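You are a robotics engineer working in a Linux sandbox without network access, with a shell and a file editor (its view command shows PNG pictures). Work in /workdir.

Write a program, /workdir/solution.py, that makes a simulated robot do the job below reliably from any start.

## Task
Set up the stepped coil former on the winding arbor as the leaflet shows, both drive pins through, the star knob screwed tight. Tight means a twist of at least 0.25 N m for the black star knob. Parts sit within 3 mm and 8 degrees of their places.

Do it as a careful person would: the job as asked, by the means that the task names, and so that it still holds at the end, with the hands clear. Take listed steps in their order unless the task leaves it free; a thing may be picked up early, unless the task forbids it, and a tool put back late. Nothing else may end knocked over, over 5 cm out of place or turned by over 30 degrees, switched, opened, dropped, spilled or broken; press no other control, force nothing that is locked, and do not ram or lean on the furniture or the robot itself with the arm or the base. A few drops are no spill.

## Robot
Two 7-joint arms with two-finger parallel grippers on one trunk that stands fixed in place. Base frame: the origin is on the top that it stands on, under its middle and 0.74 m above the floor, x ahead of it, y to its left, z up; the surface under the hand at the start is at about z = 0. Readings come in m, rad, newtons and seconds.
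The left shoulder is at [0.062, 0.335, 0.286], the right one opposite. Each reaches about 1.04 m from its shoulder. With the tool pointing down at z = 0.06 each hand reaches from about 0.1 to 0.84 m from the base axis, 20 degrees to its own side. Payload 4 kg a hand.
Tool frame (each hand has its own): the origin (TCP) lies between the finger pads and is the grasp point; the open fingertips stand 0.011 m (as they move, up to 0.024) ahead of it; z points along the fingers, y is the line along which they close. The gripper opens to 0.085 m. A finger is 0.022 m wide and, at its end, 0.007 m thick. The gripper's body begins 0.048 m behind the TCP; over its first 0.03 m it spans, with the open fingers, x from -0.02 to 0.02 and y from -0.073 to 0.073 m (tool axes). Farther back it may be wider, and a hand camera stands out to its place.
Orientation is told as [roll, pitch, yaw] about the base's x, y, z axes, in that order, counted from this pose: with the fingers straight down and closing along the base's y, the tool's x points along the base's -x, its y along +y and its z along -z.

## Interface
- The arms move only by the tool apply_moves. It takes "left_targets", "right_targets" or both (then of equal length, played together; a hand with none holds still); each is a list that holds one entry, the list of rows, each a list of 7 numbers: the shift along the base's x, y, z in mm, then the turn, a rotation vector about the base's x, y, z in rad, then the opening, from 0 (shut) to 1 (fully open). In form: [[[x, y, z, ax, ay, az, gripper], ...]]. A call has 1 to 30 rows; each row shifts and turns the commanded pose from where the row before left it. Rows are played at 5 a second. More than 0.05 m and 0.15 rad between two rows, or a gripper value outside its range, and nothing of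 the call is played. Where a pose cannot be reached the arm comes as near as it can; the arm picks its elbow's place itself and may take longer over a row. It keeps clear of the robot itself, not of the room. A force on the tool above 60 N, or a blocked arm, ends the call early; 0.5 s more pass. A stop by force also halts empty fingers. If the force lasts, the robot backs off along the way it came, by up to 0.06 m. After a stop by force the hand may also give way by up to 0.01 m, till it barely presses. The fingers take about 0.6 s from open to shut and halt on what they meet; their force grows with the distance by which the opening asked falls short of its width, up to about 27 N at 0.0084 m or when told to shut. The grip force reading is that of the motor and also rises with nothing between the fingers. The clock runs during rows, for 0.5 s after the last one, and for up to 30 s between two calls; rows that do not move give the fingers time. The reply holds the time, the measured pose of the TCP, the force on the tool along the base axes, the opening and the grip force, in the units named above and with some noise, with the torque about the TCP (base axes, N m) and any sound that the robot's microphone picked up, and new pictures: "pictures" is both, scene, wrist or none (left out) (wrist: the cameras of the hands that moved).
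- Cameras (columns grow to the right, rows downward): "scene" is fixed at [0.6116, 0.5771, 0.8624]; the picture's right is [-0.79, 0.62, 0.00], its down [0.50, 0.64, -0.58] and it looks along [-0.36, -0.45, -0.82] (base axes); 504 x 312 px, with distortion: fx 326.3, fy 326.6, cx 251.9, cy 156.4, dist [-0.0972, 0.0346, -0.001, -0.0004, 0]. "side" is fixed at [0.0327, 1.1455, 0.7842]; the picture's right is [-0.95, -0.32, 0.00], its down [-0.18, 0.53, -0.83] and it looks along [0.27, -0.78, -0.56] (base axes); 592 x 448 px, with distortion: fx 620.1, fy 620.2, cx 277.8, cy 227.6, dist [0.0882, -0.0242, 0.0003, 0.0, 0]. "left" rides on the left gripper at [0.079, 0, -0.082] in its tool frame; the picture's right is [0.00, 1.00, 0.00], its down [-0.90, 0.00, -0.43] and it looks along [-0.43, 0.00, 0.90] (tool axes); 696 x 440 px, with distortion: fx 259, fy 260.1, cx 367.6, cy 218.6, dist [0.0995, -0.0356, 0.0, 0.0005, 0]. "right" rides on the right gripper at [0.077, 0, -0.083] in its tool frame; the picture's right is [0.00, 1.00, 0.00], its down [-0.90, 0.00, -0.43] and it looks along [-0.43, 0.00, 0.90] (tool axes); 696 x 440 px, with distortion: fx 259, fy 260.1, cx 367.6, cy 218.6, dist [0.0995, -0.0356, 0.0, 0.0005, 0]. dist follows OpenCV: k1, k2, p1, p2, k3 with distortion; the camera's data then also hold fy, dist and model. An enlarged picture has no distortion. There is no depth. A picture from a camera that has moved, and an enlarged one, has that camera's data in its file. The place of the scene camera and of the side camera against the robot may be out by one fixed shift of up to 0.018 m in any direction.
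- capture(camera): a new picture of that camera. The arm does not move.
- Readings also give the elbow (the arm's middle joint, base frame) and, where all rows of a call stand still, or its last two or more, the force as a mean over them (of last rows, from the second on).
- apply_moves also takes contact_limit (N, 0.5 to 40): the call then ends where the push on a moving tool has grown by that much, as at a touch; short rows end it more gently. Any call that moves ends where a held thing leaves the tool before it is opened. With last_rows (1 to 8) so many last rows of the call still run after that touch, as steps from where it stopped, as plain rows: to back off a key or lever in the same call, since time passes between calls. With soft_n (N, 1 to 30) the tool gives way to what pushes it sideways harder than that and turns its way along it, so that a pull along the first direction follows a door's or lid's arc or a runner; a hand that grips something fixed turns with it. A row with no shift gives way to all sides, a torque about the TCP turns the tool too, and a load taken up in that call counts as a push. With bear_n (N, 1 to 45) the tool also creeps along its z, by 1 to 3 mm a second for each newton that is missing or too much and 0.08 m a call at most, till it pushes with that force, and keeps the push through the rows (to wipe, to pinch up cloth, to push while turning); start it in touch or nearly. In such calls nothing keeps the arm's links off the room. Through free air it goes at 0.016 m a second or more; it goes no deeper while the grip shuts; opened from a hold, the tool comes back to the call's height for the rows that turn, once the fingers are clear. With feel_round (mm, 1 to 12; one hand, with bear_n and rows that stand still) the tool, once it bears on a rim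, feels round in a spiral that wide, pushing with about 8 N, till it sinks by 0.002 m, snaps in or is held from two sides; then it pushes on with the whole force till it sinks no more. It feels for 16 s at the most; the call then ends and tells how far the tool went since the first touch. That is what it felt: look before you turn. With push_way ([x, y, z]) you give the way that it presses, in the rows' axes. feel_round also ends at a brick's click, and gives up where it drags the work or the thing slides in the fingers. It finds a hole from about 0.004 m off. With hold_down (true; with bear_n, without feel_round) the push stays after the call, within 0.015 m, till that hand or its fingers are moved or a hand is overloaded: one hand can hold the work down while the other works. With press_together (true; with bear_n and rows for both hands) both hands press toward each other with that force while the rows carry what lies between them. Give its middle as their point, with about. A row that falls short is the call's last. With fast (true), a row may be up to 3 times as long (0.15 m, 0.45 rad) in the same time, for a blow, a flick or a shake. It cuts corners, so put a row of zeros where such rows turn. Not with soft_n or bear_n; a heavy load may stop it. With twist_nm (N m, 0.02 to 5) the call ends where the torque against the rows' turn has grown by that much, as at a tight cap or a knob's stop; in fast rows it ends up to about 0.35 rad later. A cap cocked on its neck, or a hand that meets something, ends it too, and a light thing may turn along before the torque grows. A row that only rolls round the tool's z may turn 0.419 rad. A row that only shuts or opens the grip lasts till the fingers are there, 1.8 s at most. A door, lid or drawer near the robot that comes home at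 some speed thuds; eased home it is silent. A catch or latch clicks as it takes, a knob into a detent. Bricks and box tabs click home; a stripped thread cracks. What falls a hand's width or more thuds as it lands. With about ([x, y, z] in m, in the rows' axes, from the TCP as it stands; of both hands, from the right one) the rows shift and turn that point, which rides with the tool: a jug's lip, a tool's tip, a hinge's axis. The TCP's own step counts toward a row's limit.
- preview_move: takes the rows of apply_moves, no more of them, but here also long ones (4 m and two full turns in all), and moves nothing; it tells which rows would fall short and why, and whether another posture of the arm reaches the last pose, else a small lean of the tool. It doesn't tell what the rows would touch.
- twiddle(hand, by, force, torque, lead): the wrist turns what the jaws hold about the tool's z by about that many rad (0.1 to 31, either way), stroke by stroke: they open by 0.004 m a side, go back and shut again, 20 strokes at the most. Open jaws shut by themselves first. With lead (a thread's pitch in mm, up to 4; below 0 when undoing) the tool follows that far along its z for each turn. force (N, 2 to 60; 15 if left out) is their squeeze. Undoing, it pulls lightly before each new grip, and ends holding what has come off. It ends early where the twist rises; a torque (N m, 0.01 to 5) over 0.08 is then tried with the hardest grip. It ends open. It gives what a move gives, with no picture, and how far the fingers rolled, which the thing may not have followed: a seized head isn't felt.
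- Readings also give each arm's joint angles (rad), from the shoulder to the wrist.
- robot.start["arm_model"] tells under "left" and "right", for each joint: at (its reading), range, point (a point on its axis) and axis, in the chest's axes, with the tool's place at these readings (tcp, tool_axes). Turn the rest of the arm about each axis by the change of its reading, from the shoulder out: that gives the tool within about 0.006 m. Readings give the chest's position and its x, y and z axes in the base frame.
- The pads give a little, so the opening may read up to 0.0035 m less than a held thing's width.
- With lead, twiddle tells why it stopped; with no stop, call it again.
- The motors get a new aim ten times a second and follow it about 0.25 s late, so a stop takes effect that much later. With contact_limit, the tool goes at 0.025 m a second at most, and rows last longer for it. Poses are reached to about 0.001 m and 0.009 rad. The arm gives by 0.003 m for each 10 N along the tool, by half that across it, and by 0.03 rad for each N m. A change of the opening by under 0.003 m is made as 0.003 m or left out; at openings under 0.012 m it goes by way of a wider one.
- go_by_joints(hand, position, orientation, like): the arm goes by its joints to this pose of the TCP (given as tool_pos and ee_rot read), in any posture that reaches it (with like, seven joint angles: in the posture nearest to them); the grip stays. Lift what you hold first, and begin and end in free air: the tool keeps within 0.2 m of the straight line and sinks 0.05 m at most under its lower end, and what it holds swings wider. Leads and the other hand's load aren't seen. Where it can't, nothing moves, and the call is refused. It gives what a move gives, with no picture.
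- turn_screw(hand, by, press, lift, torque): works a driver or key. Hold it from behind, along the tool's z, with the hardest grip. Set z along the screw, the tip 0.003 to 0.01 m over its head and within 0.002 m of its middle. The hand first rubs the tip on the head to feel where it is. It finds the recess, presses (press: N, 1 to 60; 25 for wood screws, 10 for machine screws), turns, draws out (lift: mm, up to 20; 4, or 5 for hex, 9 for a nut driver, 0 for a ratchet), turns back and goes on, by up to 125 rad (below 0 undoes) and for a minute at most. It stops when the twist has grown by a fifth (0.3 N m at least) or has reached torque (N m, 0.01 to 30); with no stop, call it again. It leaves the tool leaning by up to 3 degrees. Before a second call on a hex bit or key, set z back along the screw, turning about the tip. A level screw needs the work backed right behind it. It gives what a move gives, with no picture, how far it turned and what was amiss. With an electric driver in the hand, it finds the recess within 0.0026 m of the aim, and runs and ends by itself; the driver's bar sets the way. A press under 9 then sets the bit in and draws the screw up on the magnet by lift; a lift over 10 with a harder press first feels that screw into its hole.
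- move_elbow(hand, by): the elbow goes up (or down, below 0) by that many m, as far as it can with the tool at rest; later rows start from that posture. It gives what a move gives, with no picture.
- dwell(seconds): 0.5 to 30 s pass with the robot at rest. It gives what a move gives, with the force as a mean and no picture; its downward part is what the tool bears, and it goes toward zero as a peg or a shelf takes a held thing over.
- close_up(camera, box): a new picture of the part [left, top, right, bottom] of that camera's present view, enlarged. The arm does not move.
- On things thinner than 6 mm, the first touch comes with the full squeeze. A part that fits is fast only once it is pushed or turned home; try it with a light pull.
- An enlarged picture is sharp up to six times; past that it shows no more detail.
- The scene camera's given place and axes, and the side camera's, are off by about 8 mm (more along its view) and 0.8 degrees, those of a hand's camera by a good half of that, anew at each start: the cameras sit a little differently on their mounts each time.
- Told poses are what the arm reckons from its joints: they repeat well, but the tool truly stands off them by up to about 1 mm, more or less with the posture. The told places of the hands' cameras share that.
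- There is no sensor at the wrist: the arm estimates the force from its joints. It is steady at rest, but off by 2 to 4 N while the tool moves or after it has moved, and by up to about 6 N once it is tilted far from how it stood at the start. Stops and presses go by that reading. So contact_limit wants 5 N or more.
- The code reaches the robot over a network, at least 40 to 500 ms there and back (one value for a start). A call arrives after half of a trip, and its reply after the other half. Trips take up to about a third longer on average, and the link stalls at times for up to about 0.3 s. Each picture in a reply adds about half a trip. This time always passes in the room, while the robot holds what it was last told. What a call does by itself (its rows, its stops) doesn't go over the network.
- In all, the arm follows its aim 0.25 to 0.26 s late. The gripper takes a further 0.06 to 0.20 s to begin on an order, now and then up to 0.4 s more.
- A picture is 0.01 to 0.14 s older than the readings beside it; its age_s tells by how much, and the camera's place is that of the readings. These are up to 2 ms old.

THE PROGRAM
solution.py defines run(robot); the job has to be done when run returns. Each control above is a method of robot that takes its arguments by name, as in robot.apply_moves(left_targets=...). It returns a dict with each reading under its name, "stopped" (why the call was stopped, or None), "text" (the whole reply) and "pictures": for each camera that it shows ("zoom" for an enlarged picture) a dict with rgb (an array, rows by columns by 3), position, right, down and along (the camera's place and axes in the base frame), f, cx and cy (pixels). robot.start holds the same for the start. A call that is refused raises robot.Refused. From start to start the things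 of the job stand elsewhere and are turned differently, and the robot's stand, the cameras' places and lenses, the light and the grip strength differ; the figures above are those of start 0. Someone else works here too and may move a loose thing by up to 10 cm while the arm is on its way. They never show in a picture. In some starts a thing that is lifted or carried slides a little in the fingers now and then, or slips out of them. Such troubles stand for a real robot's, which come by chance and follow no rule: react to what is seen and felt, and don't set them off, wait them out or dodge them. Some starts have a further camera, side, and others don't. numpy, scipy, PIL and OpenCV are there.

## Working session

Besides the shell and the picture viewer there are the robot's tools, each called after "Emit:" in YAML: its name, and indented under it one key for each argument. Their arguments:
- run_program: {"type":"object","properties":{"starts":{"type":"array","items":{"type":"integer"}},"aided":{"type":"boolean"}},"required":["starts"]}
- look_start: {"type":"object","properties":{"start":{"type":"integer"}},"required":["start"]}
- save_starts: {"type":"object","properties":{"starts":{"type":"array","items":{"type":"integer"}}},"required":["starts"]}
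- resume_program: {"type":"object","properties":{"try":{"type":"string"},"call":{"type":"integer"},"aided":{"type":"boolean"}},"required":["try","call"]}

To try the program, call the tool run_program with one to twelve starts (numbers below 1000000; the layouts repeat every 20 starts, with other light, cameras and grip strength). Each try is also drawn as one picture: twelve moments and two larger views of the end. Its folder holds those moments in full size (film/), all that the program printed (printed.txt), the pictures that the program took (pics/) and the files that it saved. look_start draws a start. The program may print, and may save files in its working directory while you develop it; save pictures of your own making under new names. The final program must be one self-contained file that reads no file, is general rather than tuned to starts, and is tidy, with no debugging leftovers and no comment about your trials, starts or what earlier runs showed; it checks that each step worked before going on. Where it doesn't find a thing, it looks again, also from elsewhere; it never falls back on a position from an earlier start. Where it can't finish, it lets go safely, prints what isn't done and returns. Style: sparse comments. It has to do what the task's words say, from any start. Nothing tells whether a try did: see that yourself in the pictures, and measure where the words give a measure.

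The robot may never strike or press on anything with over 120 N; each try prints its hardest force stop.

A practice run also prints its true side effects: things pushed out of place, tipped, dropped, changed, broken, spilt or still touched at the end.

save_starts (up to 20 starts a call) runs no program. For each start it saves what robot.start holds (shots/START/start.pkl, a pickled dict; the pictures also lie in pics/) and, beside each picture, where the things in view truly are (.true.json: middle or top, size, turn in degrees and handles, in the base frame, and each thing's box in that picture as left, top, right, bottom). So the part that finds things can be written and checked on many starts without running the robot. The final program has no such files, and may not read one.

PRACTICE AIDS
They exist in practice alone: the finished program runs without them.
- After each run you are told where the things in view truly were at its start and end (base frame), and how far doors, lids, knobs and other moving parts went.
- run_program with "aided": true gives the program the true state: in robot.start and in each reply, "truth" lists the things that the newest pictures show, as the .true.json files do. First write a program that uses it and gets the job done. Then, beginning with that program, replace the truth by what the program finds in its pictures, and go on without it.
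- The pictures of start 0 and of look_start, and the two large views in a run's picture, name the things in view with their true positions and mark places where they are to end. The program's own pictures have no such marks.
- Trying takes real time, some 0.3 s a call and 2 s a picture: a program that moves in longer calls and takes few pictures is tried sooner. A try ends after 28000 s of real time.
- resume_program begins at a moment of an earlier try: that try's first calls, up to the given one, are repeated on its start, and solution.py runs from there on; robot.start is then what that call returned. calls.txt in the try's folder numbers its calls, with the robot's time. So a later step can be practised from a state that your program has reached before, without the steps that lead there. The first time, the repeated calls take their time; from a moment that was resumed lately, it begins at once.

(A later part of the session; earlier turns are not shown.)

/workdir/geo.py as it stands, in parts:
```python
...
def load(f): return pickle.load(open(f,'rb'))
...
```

Emit:
run_program:
  starts: [21,22,23,24,25,26,27,28,29,30,31,32]
  aided: true

```text
start 21: the program ran to its end; ended at 79 s after 29 calls; force stops 0; side effects: none; picture: runs/006_start21/film.png
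truly, at the start (base frame, m): large cheek plate middle [0.225, 0.259, 0.019], turned -92.0 degrees; large former block middle [0.173, -0.02, 0.007], turned 128.0 degrees; large cheek plate middle [0.32, 0.4, 0.019], turned -92.0 degrees; medium former block middle [0.131, 0.097, 0.007], turned 94.0 degrees; medium cheek plate middle [0.23, 0.403, 0.019], turned -92.0 degrees; small former block middle [0.461, -0.254, 0.007], turned -94.0 degrees; small cheek plate middle [0.315, 0.256, 0.019], turned -92.0 degrees; red-headed drive pin middle [0.401, -0.113, 0.046], turned -90.0 degrees; red-headed drive pin middle [0.4, -0.157, 0.046], turned -90.0 degrees; brass collar middle [0.275, -0.221, 0.008], turned -103.0 degrees; black star knob middle [0.355, -0.229, 0.012], turned 113.0 degrees; coil former leaflet middle [0.544, 0.153, 0.133], turned -103.0 degrees; winding arbor middle [0.32, 0.04, 0.058], turned -90.0 degrees; small blue-ended wire reel middle [0.645, 0.47, 0.031], turned -90.0 degrees; small black-ended wire reel middle [0.66, 0.57, 0.04], turned -90.0 degrees; ribbed plywood board middle [0.272, 0.329, 0.008], turned -92.0 degrees
truly, at the end (base frame, m): large cheek plate middle [0.225, 0.259, 0.019], turned -92.0 degrees; large former block middle [0.173, -0.02, 0.007], turned 128.0 degrees; large cheek plate middle [0.32, 0.4, 0.019], turned -92.0 degrees; medium former block middle [0.131, 0.097, 0.007], turned 94.0 degrees; medium cheek plate middle [0.23, 0.403, 0.019], turned -92.0 degrees; small former block middle [0.461, -0.254, 0.007], turned -94.0 degrees; small cheek plate middle [0.315, 0.256, 0.019], turned -92.0 degrees; red-headed drive pin middle [0.401, -0.113, 0.046], turned -90.0 degrees; red-headed drive pin middle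 [0.4, -0.157, 0.046], turned -90.0 degrees; brass collar middle [0.275, -0.221, 0.008], turned -103.0 degrees; black star knob middle [0.355, -0.229, 0.012], turned 113.0 degrees; ribbed plywood board middle [0.272, 0.329, 0.008], turned -92.0 degrees; coil former leaflet middle [0.544, 0.153, 0.133], turned -103.0 degrees; winding arbor middle [0.32, 0.04, 0.058], turned -90.0 degrees; small blue-ended wire reel middle [0.645, 0.47, 0.031], turned -90.0 degrees; small grey-ended wire reel middle [0.66, -0.38, 0.031], turned -90.0 degrees

start 22: the program ran to its end; ended at 64 s after 29 calls; force stops 0; side effects: none; picture: runs/006_start22/film.png
truly, at the start (base frame, m): large cheek plate middle [0.231, 0.207, 0.019], turned -103.0 degrees; large former block middle [0.273, -0.25, 0.007], turned -137.0 degrees; large cheek plate middle [0.35, 0.328, 0.019], turned -103.0 degrees; medium former block middle [0.078, -0.223, 0.007], turned 79.0 degrees; medium cheek plate middle [0.262, 0.348, 0.019], turned -103.0 degrees; small former block middle [0.34, -0.386, 0.007], turned 84.0 degrees; small cheek plate middle [0.319, 0.188, 0.019], turned -103.0 degrees; red-headed drive pin middle [0.4, -0.163, 0.046], turned -90.0 degrees; red-headed drive pin middle [0.4, -0.207, 0.046], turned -90.0 degrees; brass collar middle [0.349, -0.169, 0.008], turned 96.0 degrees; black star knob middle [0.405, -0.384, 0.012], turned 62.0 degrees; coil former leaflet middle [0.554, 0.084, 0.133], turned -83.0 degrees; small blue-ended wire reel middle [0.645, 0.42, 0.031], turned -90.0 degrees; winding arbor middle [0.32, -0.01, 0.058], turned -90.0 degrees; small black-ended wire reel middle [0.66, 0.52, 0.04], turned -90.0 degrees; ribbed plywood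 board middle [0.291, 0.268, 0.008], turned -103.0 degrees
truly, at the end (base frame, m): large cheek plate middle [0.231, 0.207, 0.019], turned -103.0 degrees; large former block middle [0.273, -0.25, 0.007], turned -137.0 degrees; large cheek plate middle [0.35, 0.328, 0.019], turned -103.0 degrees; medium former block middle [0.078, -0.223, 0.007], turned 79.0 degrees; medium cheek plate middle [0.262, 0.348, 0.019], turned -103.0 degrees; small former block middle [0.34, -0.386, 0.007], turned 84.0 degrees; small cheek plate middle [0.319, 0.188, 0.019], turned -103.0 degrees; red-headed drive pin middle [0.4, -0.163, 0.046], turned -90.0 degrees; red-headed drive pin middle [0.4, -0.207, 0.046], turned -90.0 degrees; brass collar middle [0.349, -0.169, 0.008], turned 96.0 degrees; black star knob middle [0.405, -0.384, 0.012], turned 62.0 degrees; ribbed plywood board middle [0.291, 0.268, 0.008], turned -103.0 degrees; winding arbor middle [0.32, -0.01, 0.058], turned -90.0 degrees; coil former leaflet middle [0.554, 0.084, 0.133], turned -83.0 degrees; small blue-ended wire reel middle [0.645, 0.42, 0.031], turned -90.0 degrees; small grey-ended wire reel middle [0.66, -0.43, 0.031], turned -90.0 degrees

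start 23: the program ran to its end; ended at 63 s after 27 calls; force stops 0; side effects: none; picture: runs/006_start23/film.png
truly, at the start (base frame, m): large cheek plate middle [0.225, 0.102, 0.019], turned -81.0 degrees; large former block middle [0.383, -0.444, 0.007], turned 19.0 degrees; large cheek plate middle [0.292, 0.259, 0.019], turned -81.0 degrees; medium former block middle [0.263, -0.349, 0.007], turned -6.0 degrees; medium cheek plate middle [0.203, 0.245, 0.019], turned -81.0 degrees; small former block middle [0.243, -0.55, 0.007], turned -113.0 degrees; small cheek plate middle [0.314, 0.116, 0.019], turned -81.0 degrees; red-headed drive pin middle [0.401, -0.263, 0.046], turned -90.0 degrees; red-headed drive pin middle [0.4, -0.307, 0.046], turned -90.0 degrees; brass collar middle [0.344, -0.321, 0.008], turned 111.0 degrees; black star knob middle [0.187, -0.179, 0.012], turned 163.0 degrees; coil former leaflet middle [0.537, 0.012, 0.133], turned -91.0 degrees; winding arbor middle [0.32, -0.11, 0.058], turned -90.0 degrees; ribbed plywood board middle [0.259, 0.181, 0.008], turned -81.0 degrees; small blue-ended wire reel middle [0.645, 0.32, 0.031], turned -90.0 degrees
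truly, at the end (base frame, m): large cheek plate middle [0.225, 0.102, 0.019], turned -81.0 degrees; large former block middle [0.383, -0.444, 0.007], turned 19.0 degrees; large cheek plate middle [0.292, 0.259, 0.019], turned -81.0 degrees; medium former block middle [0.263, -0.349, 0.007], turned -6.0 degrees; medium cheek plate middle [0.203, 0.245, 0.019], turned -81.0 degrees; small former block middle [0.243, -0.55, 0.007], turned -113.0 degrees; small cheek plate middle [0.314, 0.116, 0.019], turned -81.0 degrees; red-headed drive pin middle [0.401, -0.263, 0.046], turned -90.0 degrees; red-headed drive pin middle [0.4, -0.307, 0.046], turned -90.0 degrees; brass collar middle [0.344, -0.321, 0.008], turned 111.0 degrees; black star knob middle [0.187, -0.179, 0.012], turned 163.0 degrees; ribbed plywood board middle [0.259, 0.181, 0.008], turned -81.0 degrees; coil former leaflet middle [0.537, 0.012, 0.133], turned -91.0 degrees; winding arbor middle [0.32, -0.11, 0.058], turned -90.0 degrees; small blue-ended wire reel middle [0.645, 0.32, 0.031], turned -90.0 degrees

start 24: the program ran to its end; ended at 75 s after 29 calls; force stops 0; side effects: none; picture: runs/006_start24/film.png
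truly, at the start (base frame, m): large cheek plate middle [0.347, 0.267, 0.019], turned -92.0 degrees; large former block middle [0.442, -0.251, 0.007], turned 138.0 degrees; large cheek plate middle [0.442, 0.408, 0.019], turned -92.0 degrees; medium former block middle [0.217, -0.077, 0.007], turned -94.0 degrees; medium cheek plate middle [0.352, 0.411, 0.019], turned -92.0 degrees; small former block middle [0.312, -0.156, 0.007], turned 26.0 degrees; small cheek plate middle [0.437, 0.264, 0.019], turned -92.0 degrees; red-headed drive pin middle [0.451, -0.113, 0.046], turned -90.0 degrees; red-headed drive pin middle [0.45, -0.157, 0.046], turned -90.0 degrees; brass collar middle [0.329, -0.4, 0.008], turned -44.0 degrees; black star knob middle [0.166, -0.28, 0.012], turned 94.0 degrees; winding arbor middle [0.37, 0.04, 0.058], turned -90.0 degrees; coil former leaflet middle [0.638, -0.065, 0.133], turned -90.0 degrees; ribbed plywood board middle [0.395, 0.338, 0.008], turned -92.0 degrees; small blue-ended wire reel middle [0.695, 0.47, 0.031], turned -90.0 degrees
truly, at the end (base frame, m): large cheek plate middle [0.347, 0.267, 0.019], turned -92.0 degrees; large former block middle [0.442, -0.251, 0.007], turned 138.0 degrees; large cheek plate middle [0.442, 0.408, 0.019], turned -92.0 degrees; medium former block middle [0.217, -0.077, 0.007], turned -94.0 degrees; medium cheek plate middle [0.352, 0.411, 0.019], turned -92.0 degrees; small former block middle [0.312, -0.156, 0.007], turned 26.0 degrees; small cheek plate middle [0.437, 0.264, 0.019], turned -92.0 degrees; red-headed drive pin middle [0.451, -0.113, 0.046], turned -90.0 degrees; red-headed drive pin middle [0.45, -0.157, 0.046], turned -90.0 degrees; brass collar middle [0.329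, -0.4, 0.008], turned -44.0 degrees; black star knob middle [0.166, -0.28, 0.012], turned 94.0 degrees; ribbed plywood board middle [0.395, 0.338, 0.008], turned -92.0 degrees; winding arbor middle [0.37, 0.04, 0.058], turned -90.0 degrees; small blue-ended wire reel middle [0.695, 0.47, 0.031], turned -90.0 degrees; coil former leaflet middle [0.638, -0.065, 0.133], turned -90.0 degrees; small black-ended wire reel middle [0.71, 0.57, 0.04], turned -90.0 degrees

start 25: the program ran to its end; ended at 66 s after 29 calls; force stops 0; side effects: none; picture: runs/006_start25/film.png
truly, at the start (base frame, m): large cheek plate middle [0.312, 0.057, 0.019], turned -89.0 degrees; large former block middle [0.336, -0.227, 0.007], turned -158.0 degrees; large cheek plate middle [0.399, 0.203, 0.019], turned -89.0 degrees; medium former block middle [0.319, -0.444, 0.007], turned 13.0 degrees; medium cheek plate middle [0.309, 0.201, 0.019], turned -89.0 degrees; small former block middle [0.533, -0.351, 0.007], turned 63.0 degrees; small cheek plate middle [0.402, 0.059, 0.019], turned -89.0 degrees; red-headed drive pin middle [0.45, -0.263, 0.046], turned -90.0 degrees; red-headed drive pin middle [0.45, -0.307, 0.046], turned -90.0 degrees; brass collar middle [0.61, -0.34, 0.008], turned 115.0 degrees; black star knob middle [0.381, -0.341, 0.012], turned -81.0 degrees; coil former leaflet middle [0.626, -0.02, 0.133], turned -97.0 degrees; ribbed plywood board middle [0.356, 0.13, 0.008], turned -89.0 degrees; small blue-ended wire reel middle [0.695, 0.32, 0.031], turned -90.0 degrees; winding arbor middle [0.37, -0.11, 0.058], turned -90.0 degrees; small black-ended wire reel middle [0.71, 0.42, 0.04], turned -90.0 degrees
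truly, at the end (base frame, m): large cheek plate middle [0.312, 0.057, 0.019], turned -89.0 degrees; large former block middle [0.336, -0.227, 0.007], turned -158.0 degrees; large cheek plate middle [0.399, 0.203, 0.019], turned -89.0 degrees; medium former block middle [0.319, -0.444, 0.007], turned 13.0 degrees; medium cheek plate middle [0.309, 0.201, 0.019], turned -89.0 degrees; small former block middle [0.533, -0.351, 0.007], turned 63.0 degrees; small cheek plate middle [0.402, 0.059, 0.019], turned -89.0 degrees; red-headed drive pin middle [0.45, -0.263, 0.046], turned -90.0 degrees; red-headed drive pin middle [0.45, -0.307, 0.046], turned -90.0 degrees; brass collar middle [0.61, -0.34, 0.008], turned 115.0 degrees; black star knob middle [0.381, -0.341, 0.012], turned -81.0 degrees; ribbed plywood board middle [0.356, 0.13, 0.008], turned -89.0 degrees; winding arbor middle [0.37, -0.11, 0.058], turned -90.0 degrees; coil former leaflet middle [0.626, -0.02, 0.133], turned -97.0 degrees; small blue-ended wire reel middle [0.695, 0.32, 0.031], turned -90.0 degrees

start 26: the program ran to its end; ended at 77 s after 29 calls; force stops 0; side effects: none; picture: runs/006_start26/film.png
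truly, at the start (base frame, m): large cheek plate middle [0.241, 0.202, 0.019], turned -90.0 degrees; large former block middle [0.417, -0.289, 0.007], turned -110.0 degrees; large cheek plate middle [0.332, 0.346, 0.019], turned -90.0 degrees; medium former block middle [0.178, 0.022, 0.007], turned -174.0 degrees; medium cheek plate middle [0.242, 0.346, 0.019], turned -90.0 degrees; small former block middle [0.303, -0.157, 0.007], turned -167.0 degrees; small cheek plate middle [0.331, 0.202, 0.019], turned -90.0 degrees; red-headed drive pin middle [0.451, -0.113, 0.046], turned -90.0 degrees; red-headed drive pin middle [0.45, -0.157, 0.046], turned -90.0 degrees; brass collar middle [0.35, -0.335, 0.008], turned -11.0 degrees; black star knob middle [0.264, -0.274, 0.012], turned -19.0 degrees; winding arbor middle [0.37, 0.04, 0.058], turned -90.0 degrees; coil former leaflet middle [0.597, 0.091, 0.133], turned -90.0 degrees; small blue-ended wire reel middle [0.695, 0.47, 0.031], turned -90.0 degrees; ribbed plywood board middle [0.286, 0.274, 0.008], turned -90.0 degrees; small black-ended wire reel middle [0.71, 0.57, 0.04], turned -90.0 degrees
truly, at the end (base frame, m): large cheek plate middle [0.241, 0.202, 0.019], turned -90.0 degrees; large former block middle [0.417, -0.289, 0.007], turned -110.0 degrees; large cheek plate middle [0.332, 0.346, 0.019], turned -90.0 degrees; medium former block middle [0.178, 0.022, 0.007], turned -174.0 degrees; medium cheek plate middle [0.242, 0.346, 0.019], turned -90.0 degrees; small former block middle [0.303, -0.157, 0.007], turned -167.0 degrees; small cheek plate middle [0.331, 0.202, 0.019], turned -90.0 degrees; red-headed drive pin middle [0.451, -0.113, 0.046], turned -90.0 degrees; brass collar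 middle [0.35, -0.335, 0.008], turned -11.0 degrees; black star knob middle [0.264, -0.274, 0.012], turned -19.0 degrees; ribbed plywood board middle [0.286, 0.274, 0.008], turned -90.0 degrees; winding arbor middle [0.37, 0.04, 0.058], turned -90.0 degrees; coil former leaflet middle [0.597, 0.091, 0.133], turned -90.0 degrees

start 27: the program ran to its end; ended at 61 s after 27 calls; force stops 0; side effects: none; picture: runs/006_start27/film.png
truly, at the start (base frame, m): large cheek plate middle [0.306, 0.156, 0.019], turned -98.0 degrees; large former block middle [0.36, -0.309, 0.007], turned 132.0 degrees; large cheek plate middle [0.414, 0.287, 0.019], turned -98.0 degrees; medium former block middle [0.164, -0.049, 0.007], turned 30.0 degrees; medium cheek plate middle [0.325, 0.299, 0.019], turned -98.0 degrees; small former block middle [0.249, -0.194, 0.007], turned -148.0 degrees; small cheek plate middle [0.395, 0.144, 0.019], turned -98.0 degrees; red-headed drive pin middle [0.4, -0.163, 0.046], turned -90.0 degrees; red-headed drive pin middle [0.4, -0.207, 0.046], turned -90.0 degrees; brass collar middle [0.125, -0.24, 0.008], turned 166.0 degrees; black star knob middle [0.489, -0.319, 0.012], turned -101.0 degrees; coil former leaflet middle [0.601, 0.085, 0.133], turned -88.0 degrees; ribbed plywood board middle [0.36, 0.222, 0.008], turned -98.0 degrees; winding arbor middle [0.32, -0.01, 0.058], turned -90.0 degrees; small blue-ended wire reel middle [0.645, 0.42, 0.031], turned -90.0 degrees
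truly, at the end (base frame, m): large cheek plate middle [0.306, 0.156, 0.019], turned -98.0 degrees; large former block middle [0.36, -0.309, 0.007], turned 132.0 degrees; large cheek plate middle [0.414, 0.287, 0.019], turned -98.0 degrees; medium former block middle [0.164, -0.049, 0.007], turned 30.0 degrees; medium cheek plate middle [0.325, 0.299, 0.019], turned -98.0 degrees; small former block middle [0.249, -0.194, 0.007], turned -148.0 degrees; small cheek plate middle [0.395, 0.144, 0.019], turned -98.0 degrees; red-headed drive pin middle [0.4, -0.163, 0.046], turned -90.0 degrees; red-headed drive pin middle [0.4, -0.207, 0.046], turned -90.0 degrees; brass collar middle [0.125, -0.24, 0.008], turned 166.0 degrees; black star knob middle [0.489, -0.319, 0.012], turned -101.0 degrees; ribbed plywood board middle [0.36, 0.222, 0.008], turned -98.0 degrees; coil former leaflet middle [0.601, 0.085, 0.133], turned -88.0 degrees; winding arbor middle [0.32, -0.01, 0.058], turned -90.0 degrees; small blue-ended wire reel middle [0.645, 0.42, 0.031], turned -90.0 degrees; small grey-ended wire reel middle [0.66, -0.43, 0.031], turned -90.0 degrees

start 28: the program ran to its end; ended at 64 s after 29 calls; force stops 0; side effects: none; picture: runs/006_start28/film.png
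truly, at the start (base frame, m): large cheek plate middle [0.306, 0.234, 0.019], turned -101.0 degrees; large former block middle [0.477, -0.339, 0.007], turned -14.0 degrees; large cheek plate middle [0.423, 0.357, 0.019], turned -101.0 degrees; medium former block middle [0.498, -0.121, 0.007], turned 93.0 degrees; medium cheek plate middle [0.334, 0.375, 0.019], turned -101.0 degrees; small former block middle [0.324, -0.158, 0.007], turned 14.0 degrees; small cheek plate middle [0.394, 0.216, 0.019], turned -101.0 degrees; red-headed drive pin middle [0.45, -0.113, 0.046], turned -90.0 degrees; red-headed drive pin middle [0.45, -0.157, 0.046], turned -90.0 degrees; brass collar middle [0.316, -0.227, 0.008], turned -4.0 degrees; black star knob middle [0.367, -0.352, 0.012], turned -140.0 degrees; ribbed plywood board middle [0.364, 0.295, 0.008], turned -101.0 degrees; winding arbor middle [0.37, 0.04, 0.058], turned -90.0 degrees; coil former leaflet middle [0.649, -0.023, 0.133], turned -89.0 degrees; small blue-ended wire reel middle [0.695, 0.47, 0.031], turned -90.0 degrees; small black-ended wire reel middle [0.71, 0.57, 0.04], turned -90.0 degrees
truly, at the end (base frame, m): large cheek plate middle [0.306, 0.234, 0.019], turned -101.0 degrees; large former block middle [0.477, -0.339, 0.007], turned -14.0 degrees; large cheek plate middle [0.423, 0.357, 0.019], turned -101.0 degrees; medium former block middle [0.498, -0.121, 0.007], turned 93.0 degrees; medium cheek plate middle [0.334, 0.375, 0.019], turned -101.0 degrees; small former block middle [0.324, -0.158, 0.007], turned 14.0 degrees; small cheek plate middle [0.394, 0.216, 0.019], turned -101.0 degrees; red-headed drive pin middle [0.45, -0.113, 0.046], turned -90.0 degrees; red-headed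 drive pin middle [0.45, -0.157, 0.046], turned -90.0 degrees; brass collar middle [0.316, -0.227, 0.008], turned -4.0 degrees; black star knob middle [0.367, -0.352, 0.012], turned -140.0 degrees; ribbed plywood board middle [0.364, 0.295, 0.008], turned -101.0 degrees; winding arbor middle [0.37, 0.04, 0.058], turned -90.0 degrees; coil former leaflet middle [0.649, -0.023, 0.133], turned -89.0 degrees; small blue-ended wire reel middle [0.695, 0.47, 0.031], turned -90.0 degrees

start 29: the program ran to its end; ended at 71 s after 31 calls; force stops 0; side effects: none; picture: runs/006_start29/film.png
truly, at the start (base frame, m): large cheek plate middle [0.257, 0.145, 0.019], turned -84.0 degrees; large former block middle [0.318, -0.267, 0.007], turned 44.0 degrees; large cheek plate middle [0.33, 0.298, 0.019], turned -84.0 degrees; medium former block middle [0.378, -0.448, 0.007], turned 170.0 degrees; medium cheek plate middle [0.241, 0.288, 0.019], turned -84.0 degrees; small former block middle [0.093, -0.161, 0.007], turned -18.0 degrees; small cheek plate middle [0.347, 0.155, 0.019], turned -84.0 degrees; red-headed drive pin middle [0.4, -0.163, 0.046], turned -90.0 degrees; red-headed drive pin middle [0.4, -0.207, 0.046], turned -90.0 degrees; brass collar middle [0.413, -0.004, 0.008], turned -166.0 degrees; black star knob middle [0.358, -0.376, 0.012], turned 152.0 degrees; winding arbor middle [0.32, -0.01, 0.058], turned -90.0 degrees; ribbed plywood board middle [0.294, 0.221, 0.008], turned -84.0 degrees; small blue-ended wire reel middle [0.645, 0.42, 0.031], turned -90.0 degrees; coil former leaflet middle [0.605, 0.002, 0.133], turned -84.0 degrees; small black-ended wire reel middle [0.66, 0.52, 0.04], turned -90.0 degrees
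truly, at the end (base frame, m): large cheek plate middle [0.257, 0.145, 0.019], turned -84.0 degrees; large former block middle [0.318, -0.267, 0.007], turned 44.0 degrees; large cheek plate middle [0.33, 0.298, 0.019], turned -84.0 degrees; medium former block middle [0.378, -0.448, 0.007], turned 170.0 degrees; medium cheek plate middle [0.241, 0.288, 0.019], turned -84.0 degrees; small former block middle [0.093, -0.161, 0.007], turned -18.0 degrees; small cheek plate middle [0.347, 0.155, 0.019], turned -84.0 degrees; red-headed drive pin middle [0.4, -0.163, 0.046], turned -90.0 degrees; red-headed drive pin middle [0.4, -0.207, 0.046], turned -90.0 degrees; brass collar middle [0.413, -0.004, 0.008], turned -166.0 degrees; black star knob middle [0.358, -0.376, 0.012], turned 152.0 degrees; ribbed plywood board middle [0.294, 0.221, 0.008], turned -84.0 degrees; winding arbor middle [0.32, -0.01, 0.058], turned -90.0 degrees; coil former leaflet middle [0.605, 0.002, 0.133], turned -84.0 degrees; small blue-ended wire reel middle [0.645, 0.42, 0.031], turned -90.0 degrees; small grey-ended wire reel middle [0.66, -0.43, 0.031], turned -90.0 degrees

start 30: the program ran to its end; ended at 87 s after 31 calls; force stops 0; side effects: none; picture: runs/006_start30/film.png
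truly, at the start (base frame, m): large cheek plate middle [0.317, 0.159, 0.019], turned -109.0 degrees; large former block middle [0.185, -0.316, 0.007], turned -116.0 degrees; large cheek plate middle [0.449, 0.266, 0.019], turned -109.0 degrees; medium former block middle [0.224, -0.092, 0.007], turned 125.0 degrees; medium cheek plate middle [0.364, 0.295, 0.019], turned -109.0 degrees; small former block middle [0.52, -0.386, 0.007], turned -144.0 degrees; small cheek plate middle [0.402, 0.13, 0.019], turned -109.0 degrees; red-headed drive pin middle [0.45, -0.213, 0.046], turned -90.0 degrees; red-headed drive pin middle [0.45, -0.257, 0.046], turned -90.0 degrees; brass collar middle [0.305, -0.402, 0.008], turned -145.0 degrees; black star knob middle [0.479, -0.138, 0.012], turned -46.0 degrees; winding arbor middle [0.37, -0.06, 0.058], turned -90.0 degrees; coil former leaflet middle [0.651, 0.005, 0.133], turned -84.0 degrees; small blue-ended wire reel middle [0.695, 0.37, 0.031], turned -90.0 degrees; small black-ended wire reel middle [0.71, 0.47, 0.04], turned -90.0 degrees; ribbed plywood board middle [0.383, 0.213, 0.008], turned -109.0 degrees
truly, at the end (base frame, m): large cheek plate middle [0.317, 0.159, 0.019], turned -109.0 degrees; large former block middle [0.185, -0.316, 0.007], turned -116.0 degrees; large cheek plate middle [0.449, 0.266, 0.019], turned -109.0 degrees; medium former block middle [0.224, -0.092, 0.007], turned 125.0 degrees; medium cheek plate middle [0.364, 0.295, 0.019], turned -109.0 degrees; small former block middle [0.52, -0.386, 0.007], turned -144.0 degrees; small cheek plate middle [0.402, 0.13, 0.019], turned -109.0 degrees; red-headed drive pin middle [0.45, -0.213, 0.046], turned -90.0 degrees; red-headed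 drive pin middle [0.45, -0.257, 0.046], turned -90.0 degrees; brass collar middle [0.305, -0.402, 0.008], turned -145.0 degrees; black star knob middle [0.479, -0.138, 0.012], turned -46.0 degrees; ribbed plywood board middle [0.383, 0.213, 0.008], turned -109.0 degrees; winding arbor middle [0.37, -0.06, 0.058], turned -90.0 degrees; coil former leaflet middle [0.651, 0.005, 0.133], turned -84.0 degrees; small blue-ended wire reel middle [0.695, 0.37, 0.031], turned -90.0 degrees

start 31: the program ran to its end; ended at 73 s after 29 calls; force stops 0; side effects: none; picture: runs/006_start31/film.png
truly, at the start (base frame, m): large cheek plate middle [0.355, 0.233, 0.019], turned -64.0 degrees; large former block middle [0.386, -0.357, 0.007], turned -97.0 degrees; large cheek plate middle [0.373, 0.402, 0.019], turned -64.0 degrees; medium former block middle [0.296, -0.108, 0.007], turned 121.0 degrees; medium cheek plate middle [0.292, 0.362, 0.019], turned -64.0 degrees; small former block middle [0.482, -0.021, 0.007], turned -73.0 degrees; small cheek plate middle [0.436, 0.272, 0.019], turned -64.0 degrees; red-headed drive pin middle [0.45, -0.113, 0.046], turned -90.0 degrees; red-headed drive pin middle [0.45, -0.157, 0.046], turned -90.0 degrees; brass collar middle [0.195, -0.085, 0.008], turned 54.0 degrees; black star knob middle [0.207, -0.319, 0.012], turned -137.0 degrees; coil former leaflet middle [0.649, -0.038, 0.133], turned -83.0 degrees; winding arbor middle [0.37, 0.04, 0.058], turned -90.0 degrees; small black-ended wire reel middle [0.71, 0.57, 0.04], turned -90.0 degrees; small blue-ended wire reel middle [0.695, 0.47, 0.031], turned -90.0 degrees; ribbed plywood board middle [0.364, 0.317, 0.008], turned -64.0 degrees
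truly, at the end (base frame, m): large cheek plate middle [0.355, 0.233, 0.019], turned -64.0 degrees; large former block middle [0.386, -0.357, 0.007], turned -97.0 degrees; large cheek plate middle [0.373, 0.402, 0.019], turned -64.0 degrees; medium former block middle [0.296, -0.108, 0.007], turned 121.0 degrees; medium cheek plate middle [0.292, 0.362, 0.019], turned -64.0 degrees; small former block middle [0.482, -0.021, 0.007], turned -73.0 degrees; small cheek plate middle [0.436, 0.272, 0.019], turned -64.0 degrees; red-headed drive pin middle [0.45, -0.113, 0.046], turned -90.0 degrees; red-headed drive pin middle [0.45, -0.157, 0.046], turned -90.0 degrees; brass collar middle [0.195, -0.085, 0.008], turned 54.0 degrees; black star knob middle [0.207, -0.319, 0.012], turned -137.0 degrees; ribbed plywood board middle [0.364, 0.317, 0.008], turned -64.0 degrees; winding arbor middle [0.37, 0.04, 0.058], turned -90.0 degrees; small blue-ended wire reel middle [0.695, 0.47, 0.031], turned -90.0 degrees; coil former leaflet middle [0.649, -0.038, 0.133], turned -83.0 degrees; small black-ended wire reel middle [0.71, 0.57, 0.04], turned -90.0 degrees

start 32: the program ran to its end; ended at 69 s after 29 calls; force stops 0; side effects: none; picture: runs/006_start32/film.png
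truly, at the start (base frame, m): large cheek plate middle [0.351, 0.098, 0.019], turned -71.0 degrees; large former block middle [0.102, -0.221, 0.007], turned -44.0 degrees; large cheek plate middle [0.389, 0.263, 0.019], turned -71.0 degrees; medium former block middle [0.252, -0.368, 0.007], turned -37.0 degrees; medium cheek plate middle [0.304, 0.234, 0.019], turned -71.0 degrees; small former block middle [0.256, -0.255, 0.007], turned -140.0 degrees; small cheek plate middle [0.436, 0.127, 0.019], turned -71.0 degrees; red-headed drive pin middle [0.45, -0.213, 0.046], turned -90.0 degrees; red-headed drive pin middle [0.45, -0.257, 0.046], turned -90.0 degrees; brass collar middle [0.373, -0.284, 0.008], turned -56.0 degrees; black star knob middle [0.247, -0.036, 0.012], turned -29.0 degrees; winding arbor middle [0.37, -0.06, 0.058], turned -90.0 degrees; ribbed plywood board middle [0.37, 0.18, 0.008], turned -71.0 degrees; coil former leaflet middle [0.617, -0.168, 0.133], turned -87.0 degrees; small blue-ended wire reel middle [0.695, 0.37, 0.031], turned -90.0 degrees; small black-ended wire reel middle [0.71, 0.47, 0.04], turned -90.0 degrees
truly, at the end (base frame, m): large cheek plate middle [0.351, 0.098, 0.019], turned -71.0 degrees; large former block middle [0.102, -0.221, 0.007], turned -44.0 degrees; large cheek plate middle [0.389, 0.263, 0.019], turned -71.0 degrees; medium former block middle [0.252, -0.368, 0.007], turned -37.0 degrees; medium cheek plate middle [0.304, 0.234, 0.019], turned -71.0 degrees; small former block middle [0.256, -0.255, 0.007], turned -140.0 degrees; small cheek plate middle [0.436, 0.127, 0.019], turned -71.0 degrees; red-headed drive pin middle [0.45, -0.213, 0.046], turned -90.0 degrees; red-headed drive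 pin middle [0.45, -0.257, 0.046], turned -90.0 degrees; brass collar middle [0.373, -0.284, 0.008], turned -56.0 degrees; black star knob middle [0.247, -0.036, 0.012], turned -29.0 degrees; ribbed plywood board middle [0.37, 0.18, 0.008], turned -71.0 degrees; winding arbor middle [0.37, -0.06, 0.058], turned -90.0 degrees; coil former leaflet middle [0.617, -0.168, 0.133], turned -87.0 degrees; small blue-ended wire reel middle [0.695, 0.37, 0.031], turned -90.0 degrees
```

```bash
cd /workdir; cat runs/006*/printed.txt | head; cat > dm.py <<'E'
import sys,pickle,cv2,numpy as np,glob
def mont(ims,nc,W,out='v/a.png',labels=None):
    H=W*440//696; I=[]
    for k,im in enumerate(ims):
        s=min(W/im.shape[1],H/im.shape[0]); im=cv2.resize(im,None,fx=s,fy=s,interpolation=cv2.INTER_AREA)
        c=np.zeros((H,W,3),np.uint8); c[:min(H,im.shape[0]),:min(W,im.shape[1])]=im[:H,:W]
        if labels: cv2.putText(c,str(labels[k]),(3,14),0,.45,(0,255,255),1)
        I.append(c)
    while len(I)%nc: I.append(I[0]*0)
    cv2.imwrite(out,np.vstack([np.hstack(I[i:i+nc]) for i in range(0,len(I),nc)]))
def data(): return {int(f.split('start')[1][:2]):pickle.load(open(f,'rb')) for f in sorted(glob.glob('/workdir/runs/006*/data.pkl'))}
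E
python3 -c "
from dm import *
D=data()
L=[(s,k) for s in (21,23,25,28,30,32) for k in('s0','s1','s2')]
mont([D[s][k]['rgb'][:,:,::-1] for s,k in L],3,520,labels=L)
L=[(s,k) for s in (22,24,26,27,29,31) for k in('aright1','aleft1','knob','plate') if k in D[s]]
mont([D[s][k]['rgb'][:,:,::-1] for s,k in L],4,380,'v/b.png',labels=L)
"
```

```text
(no output)
```

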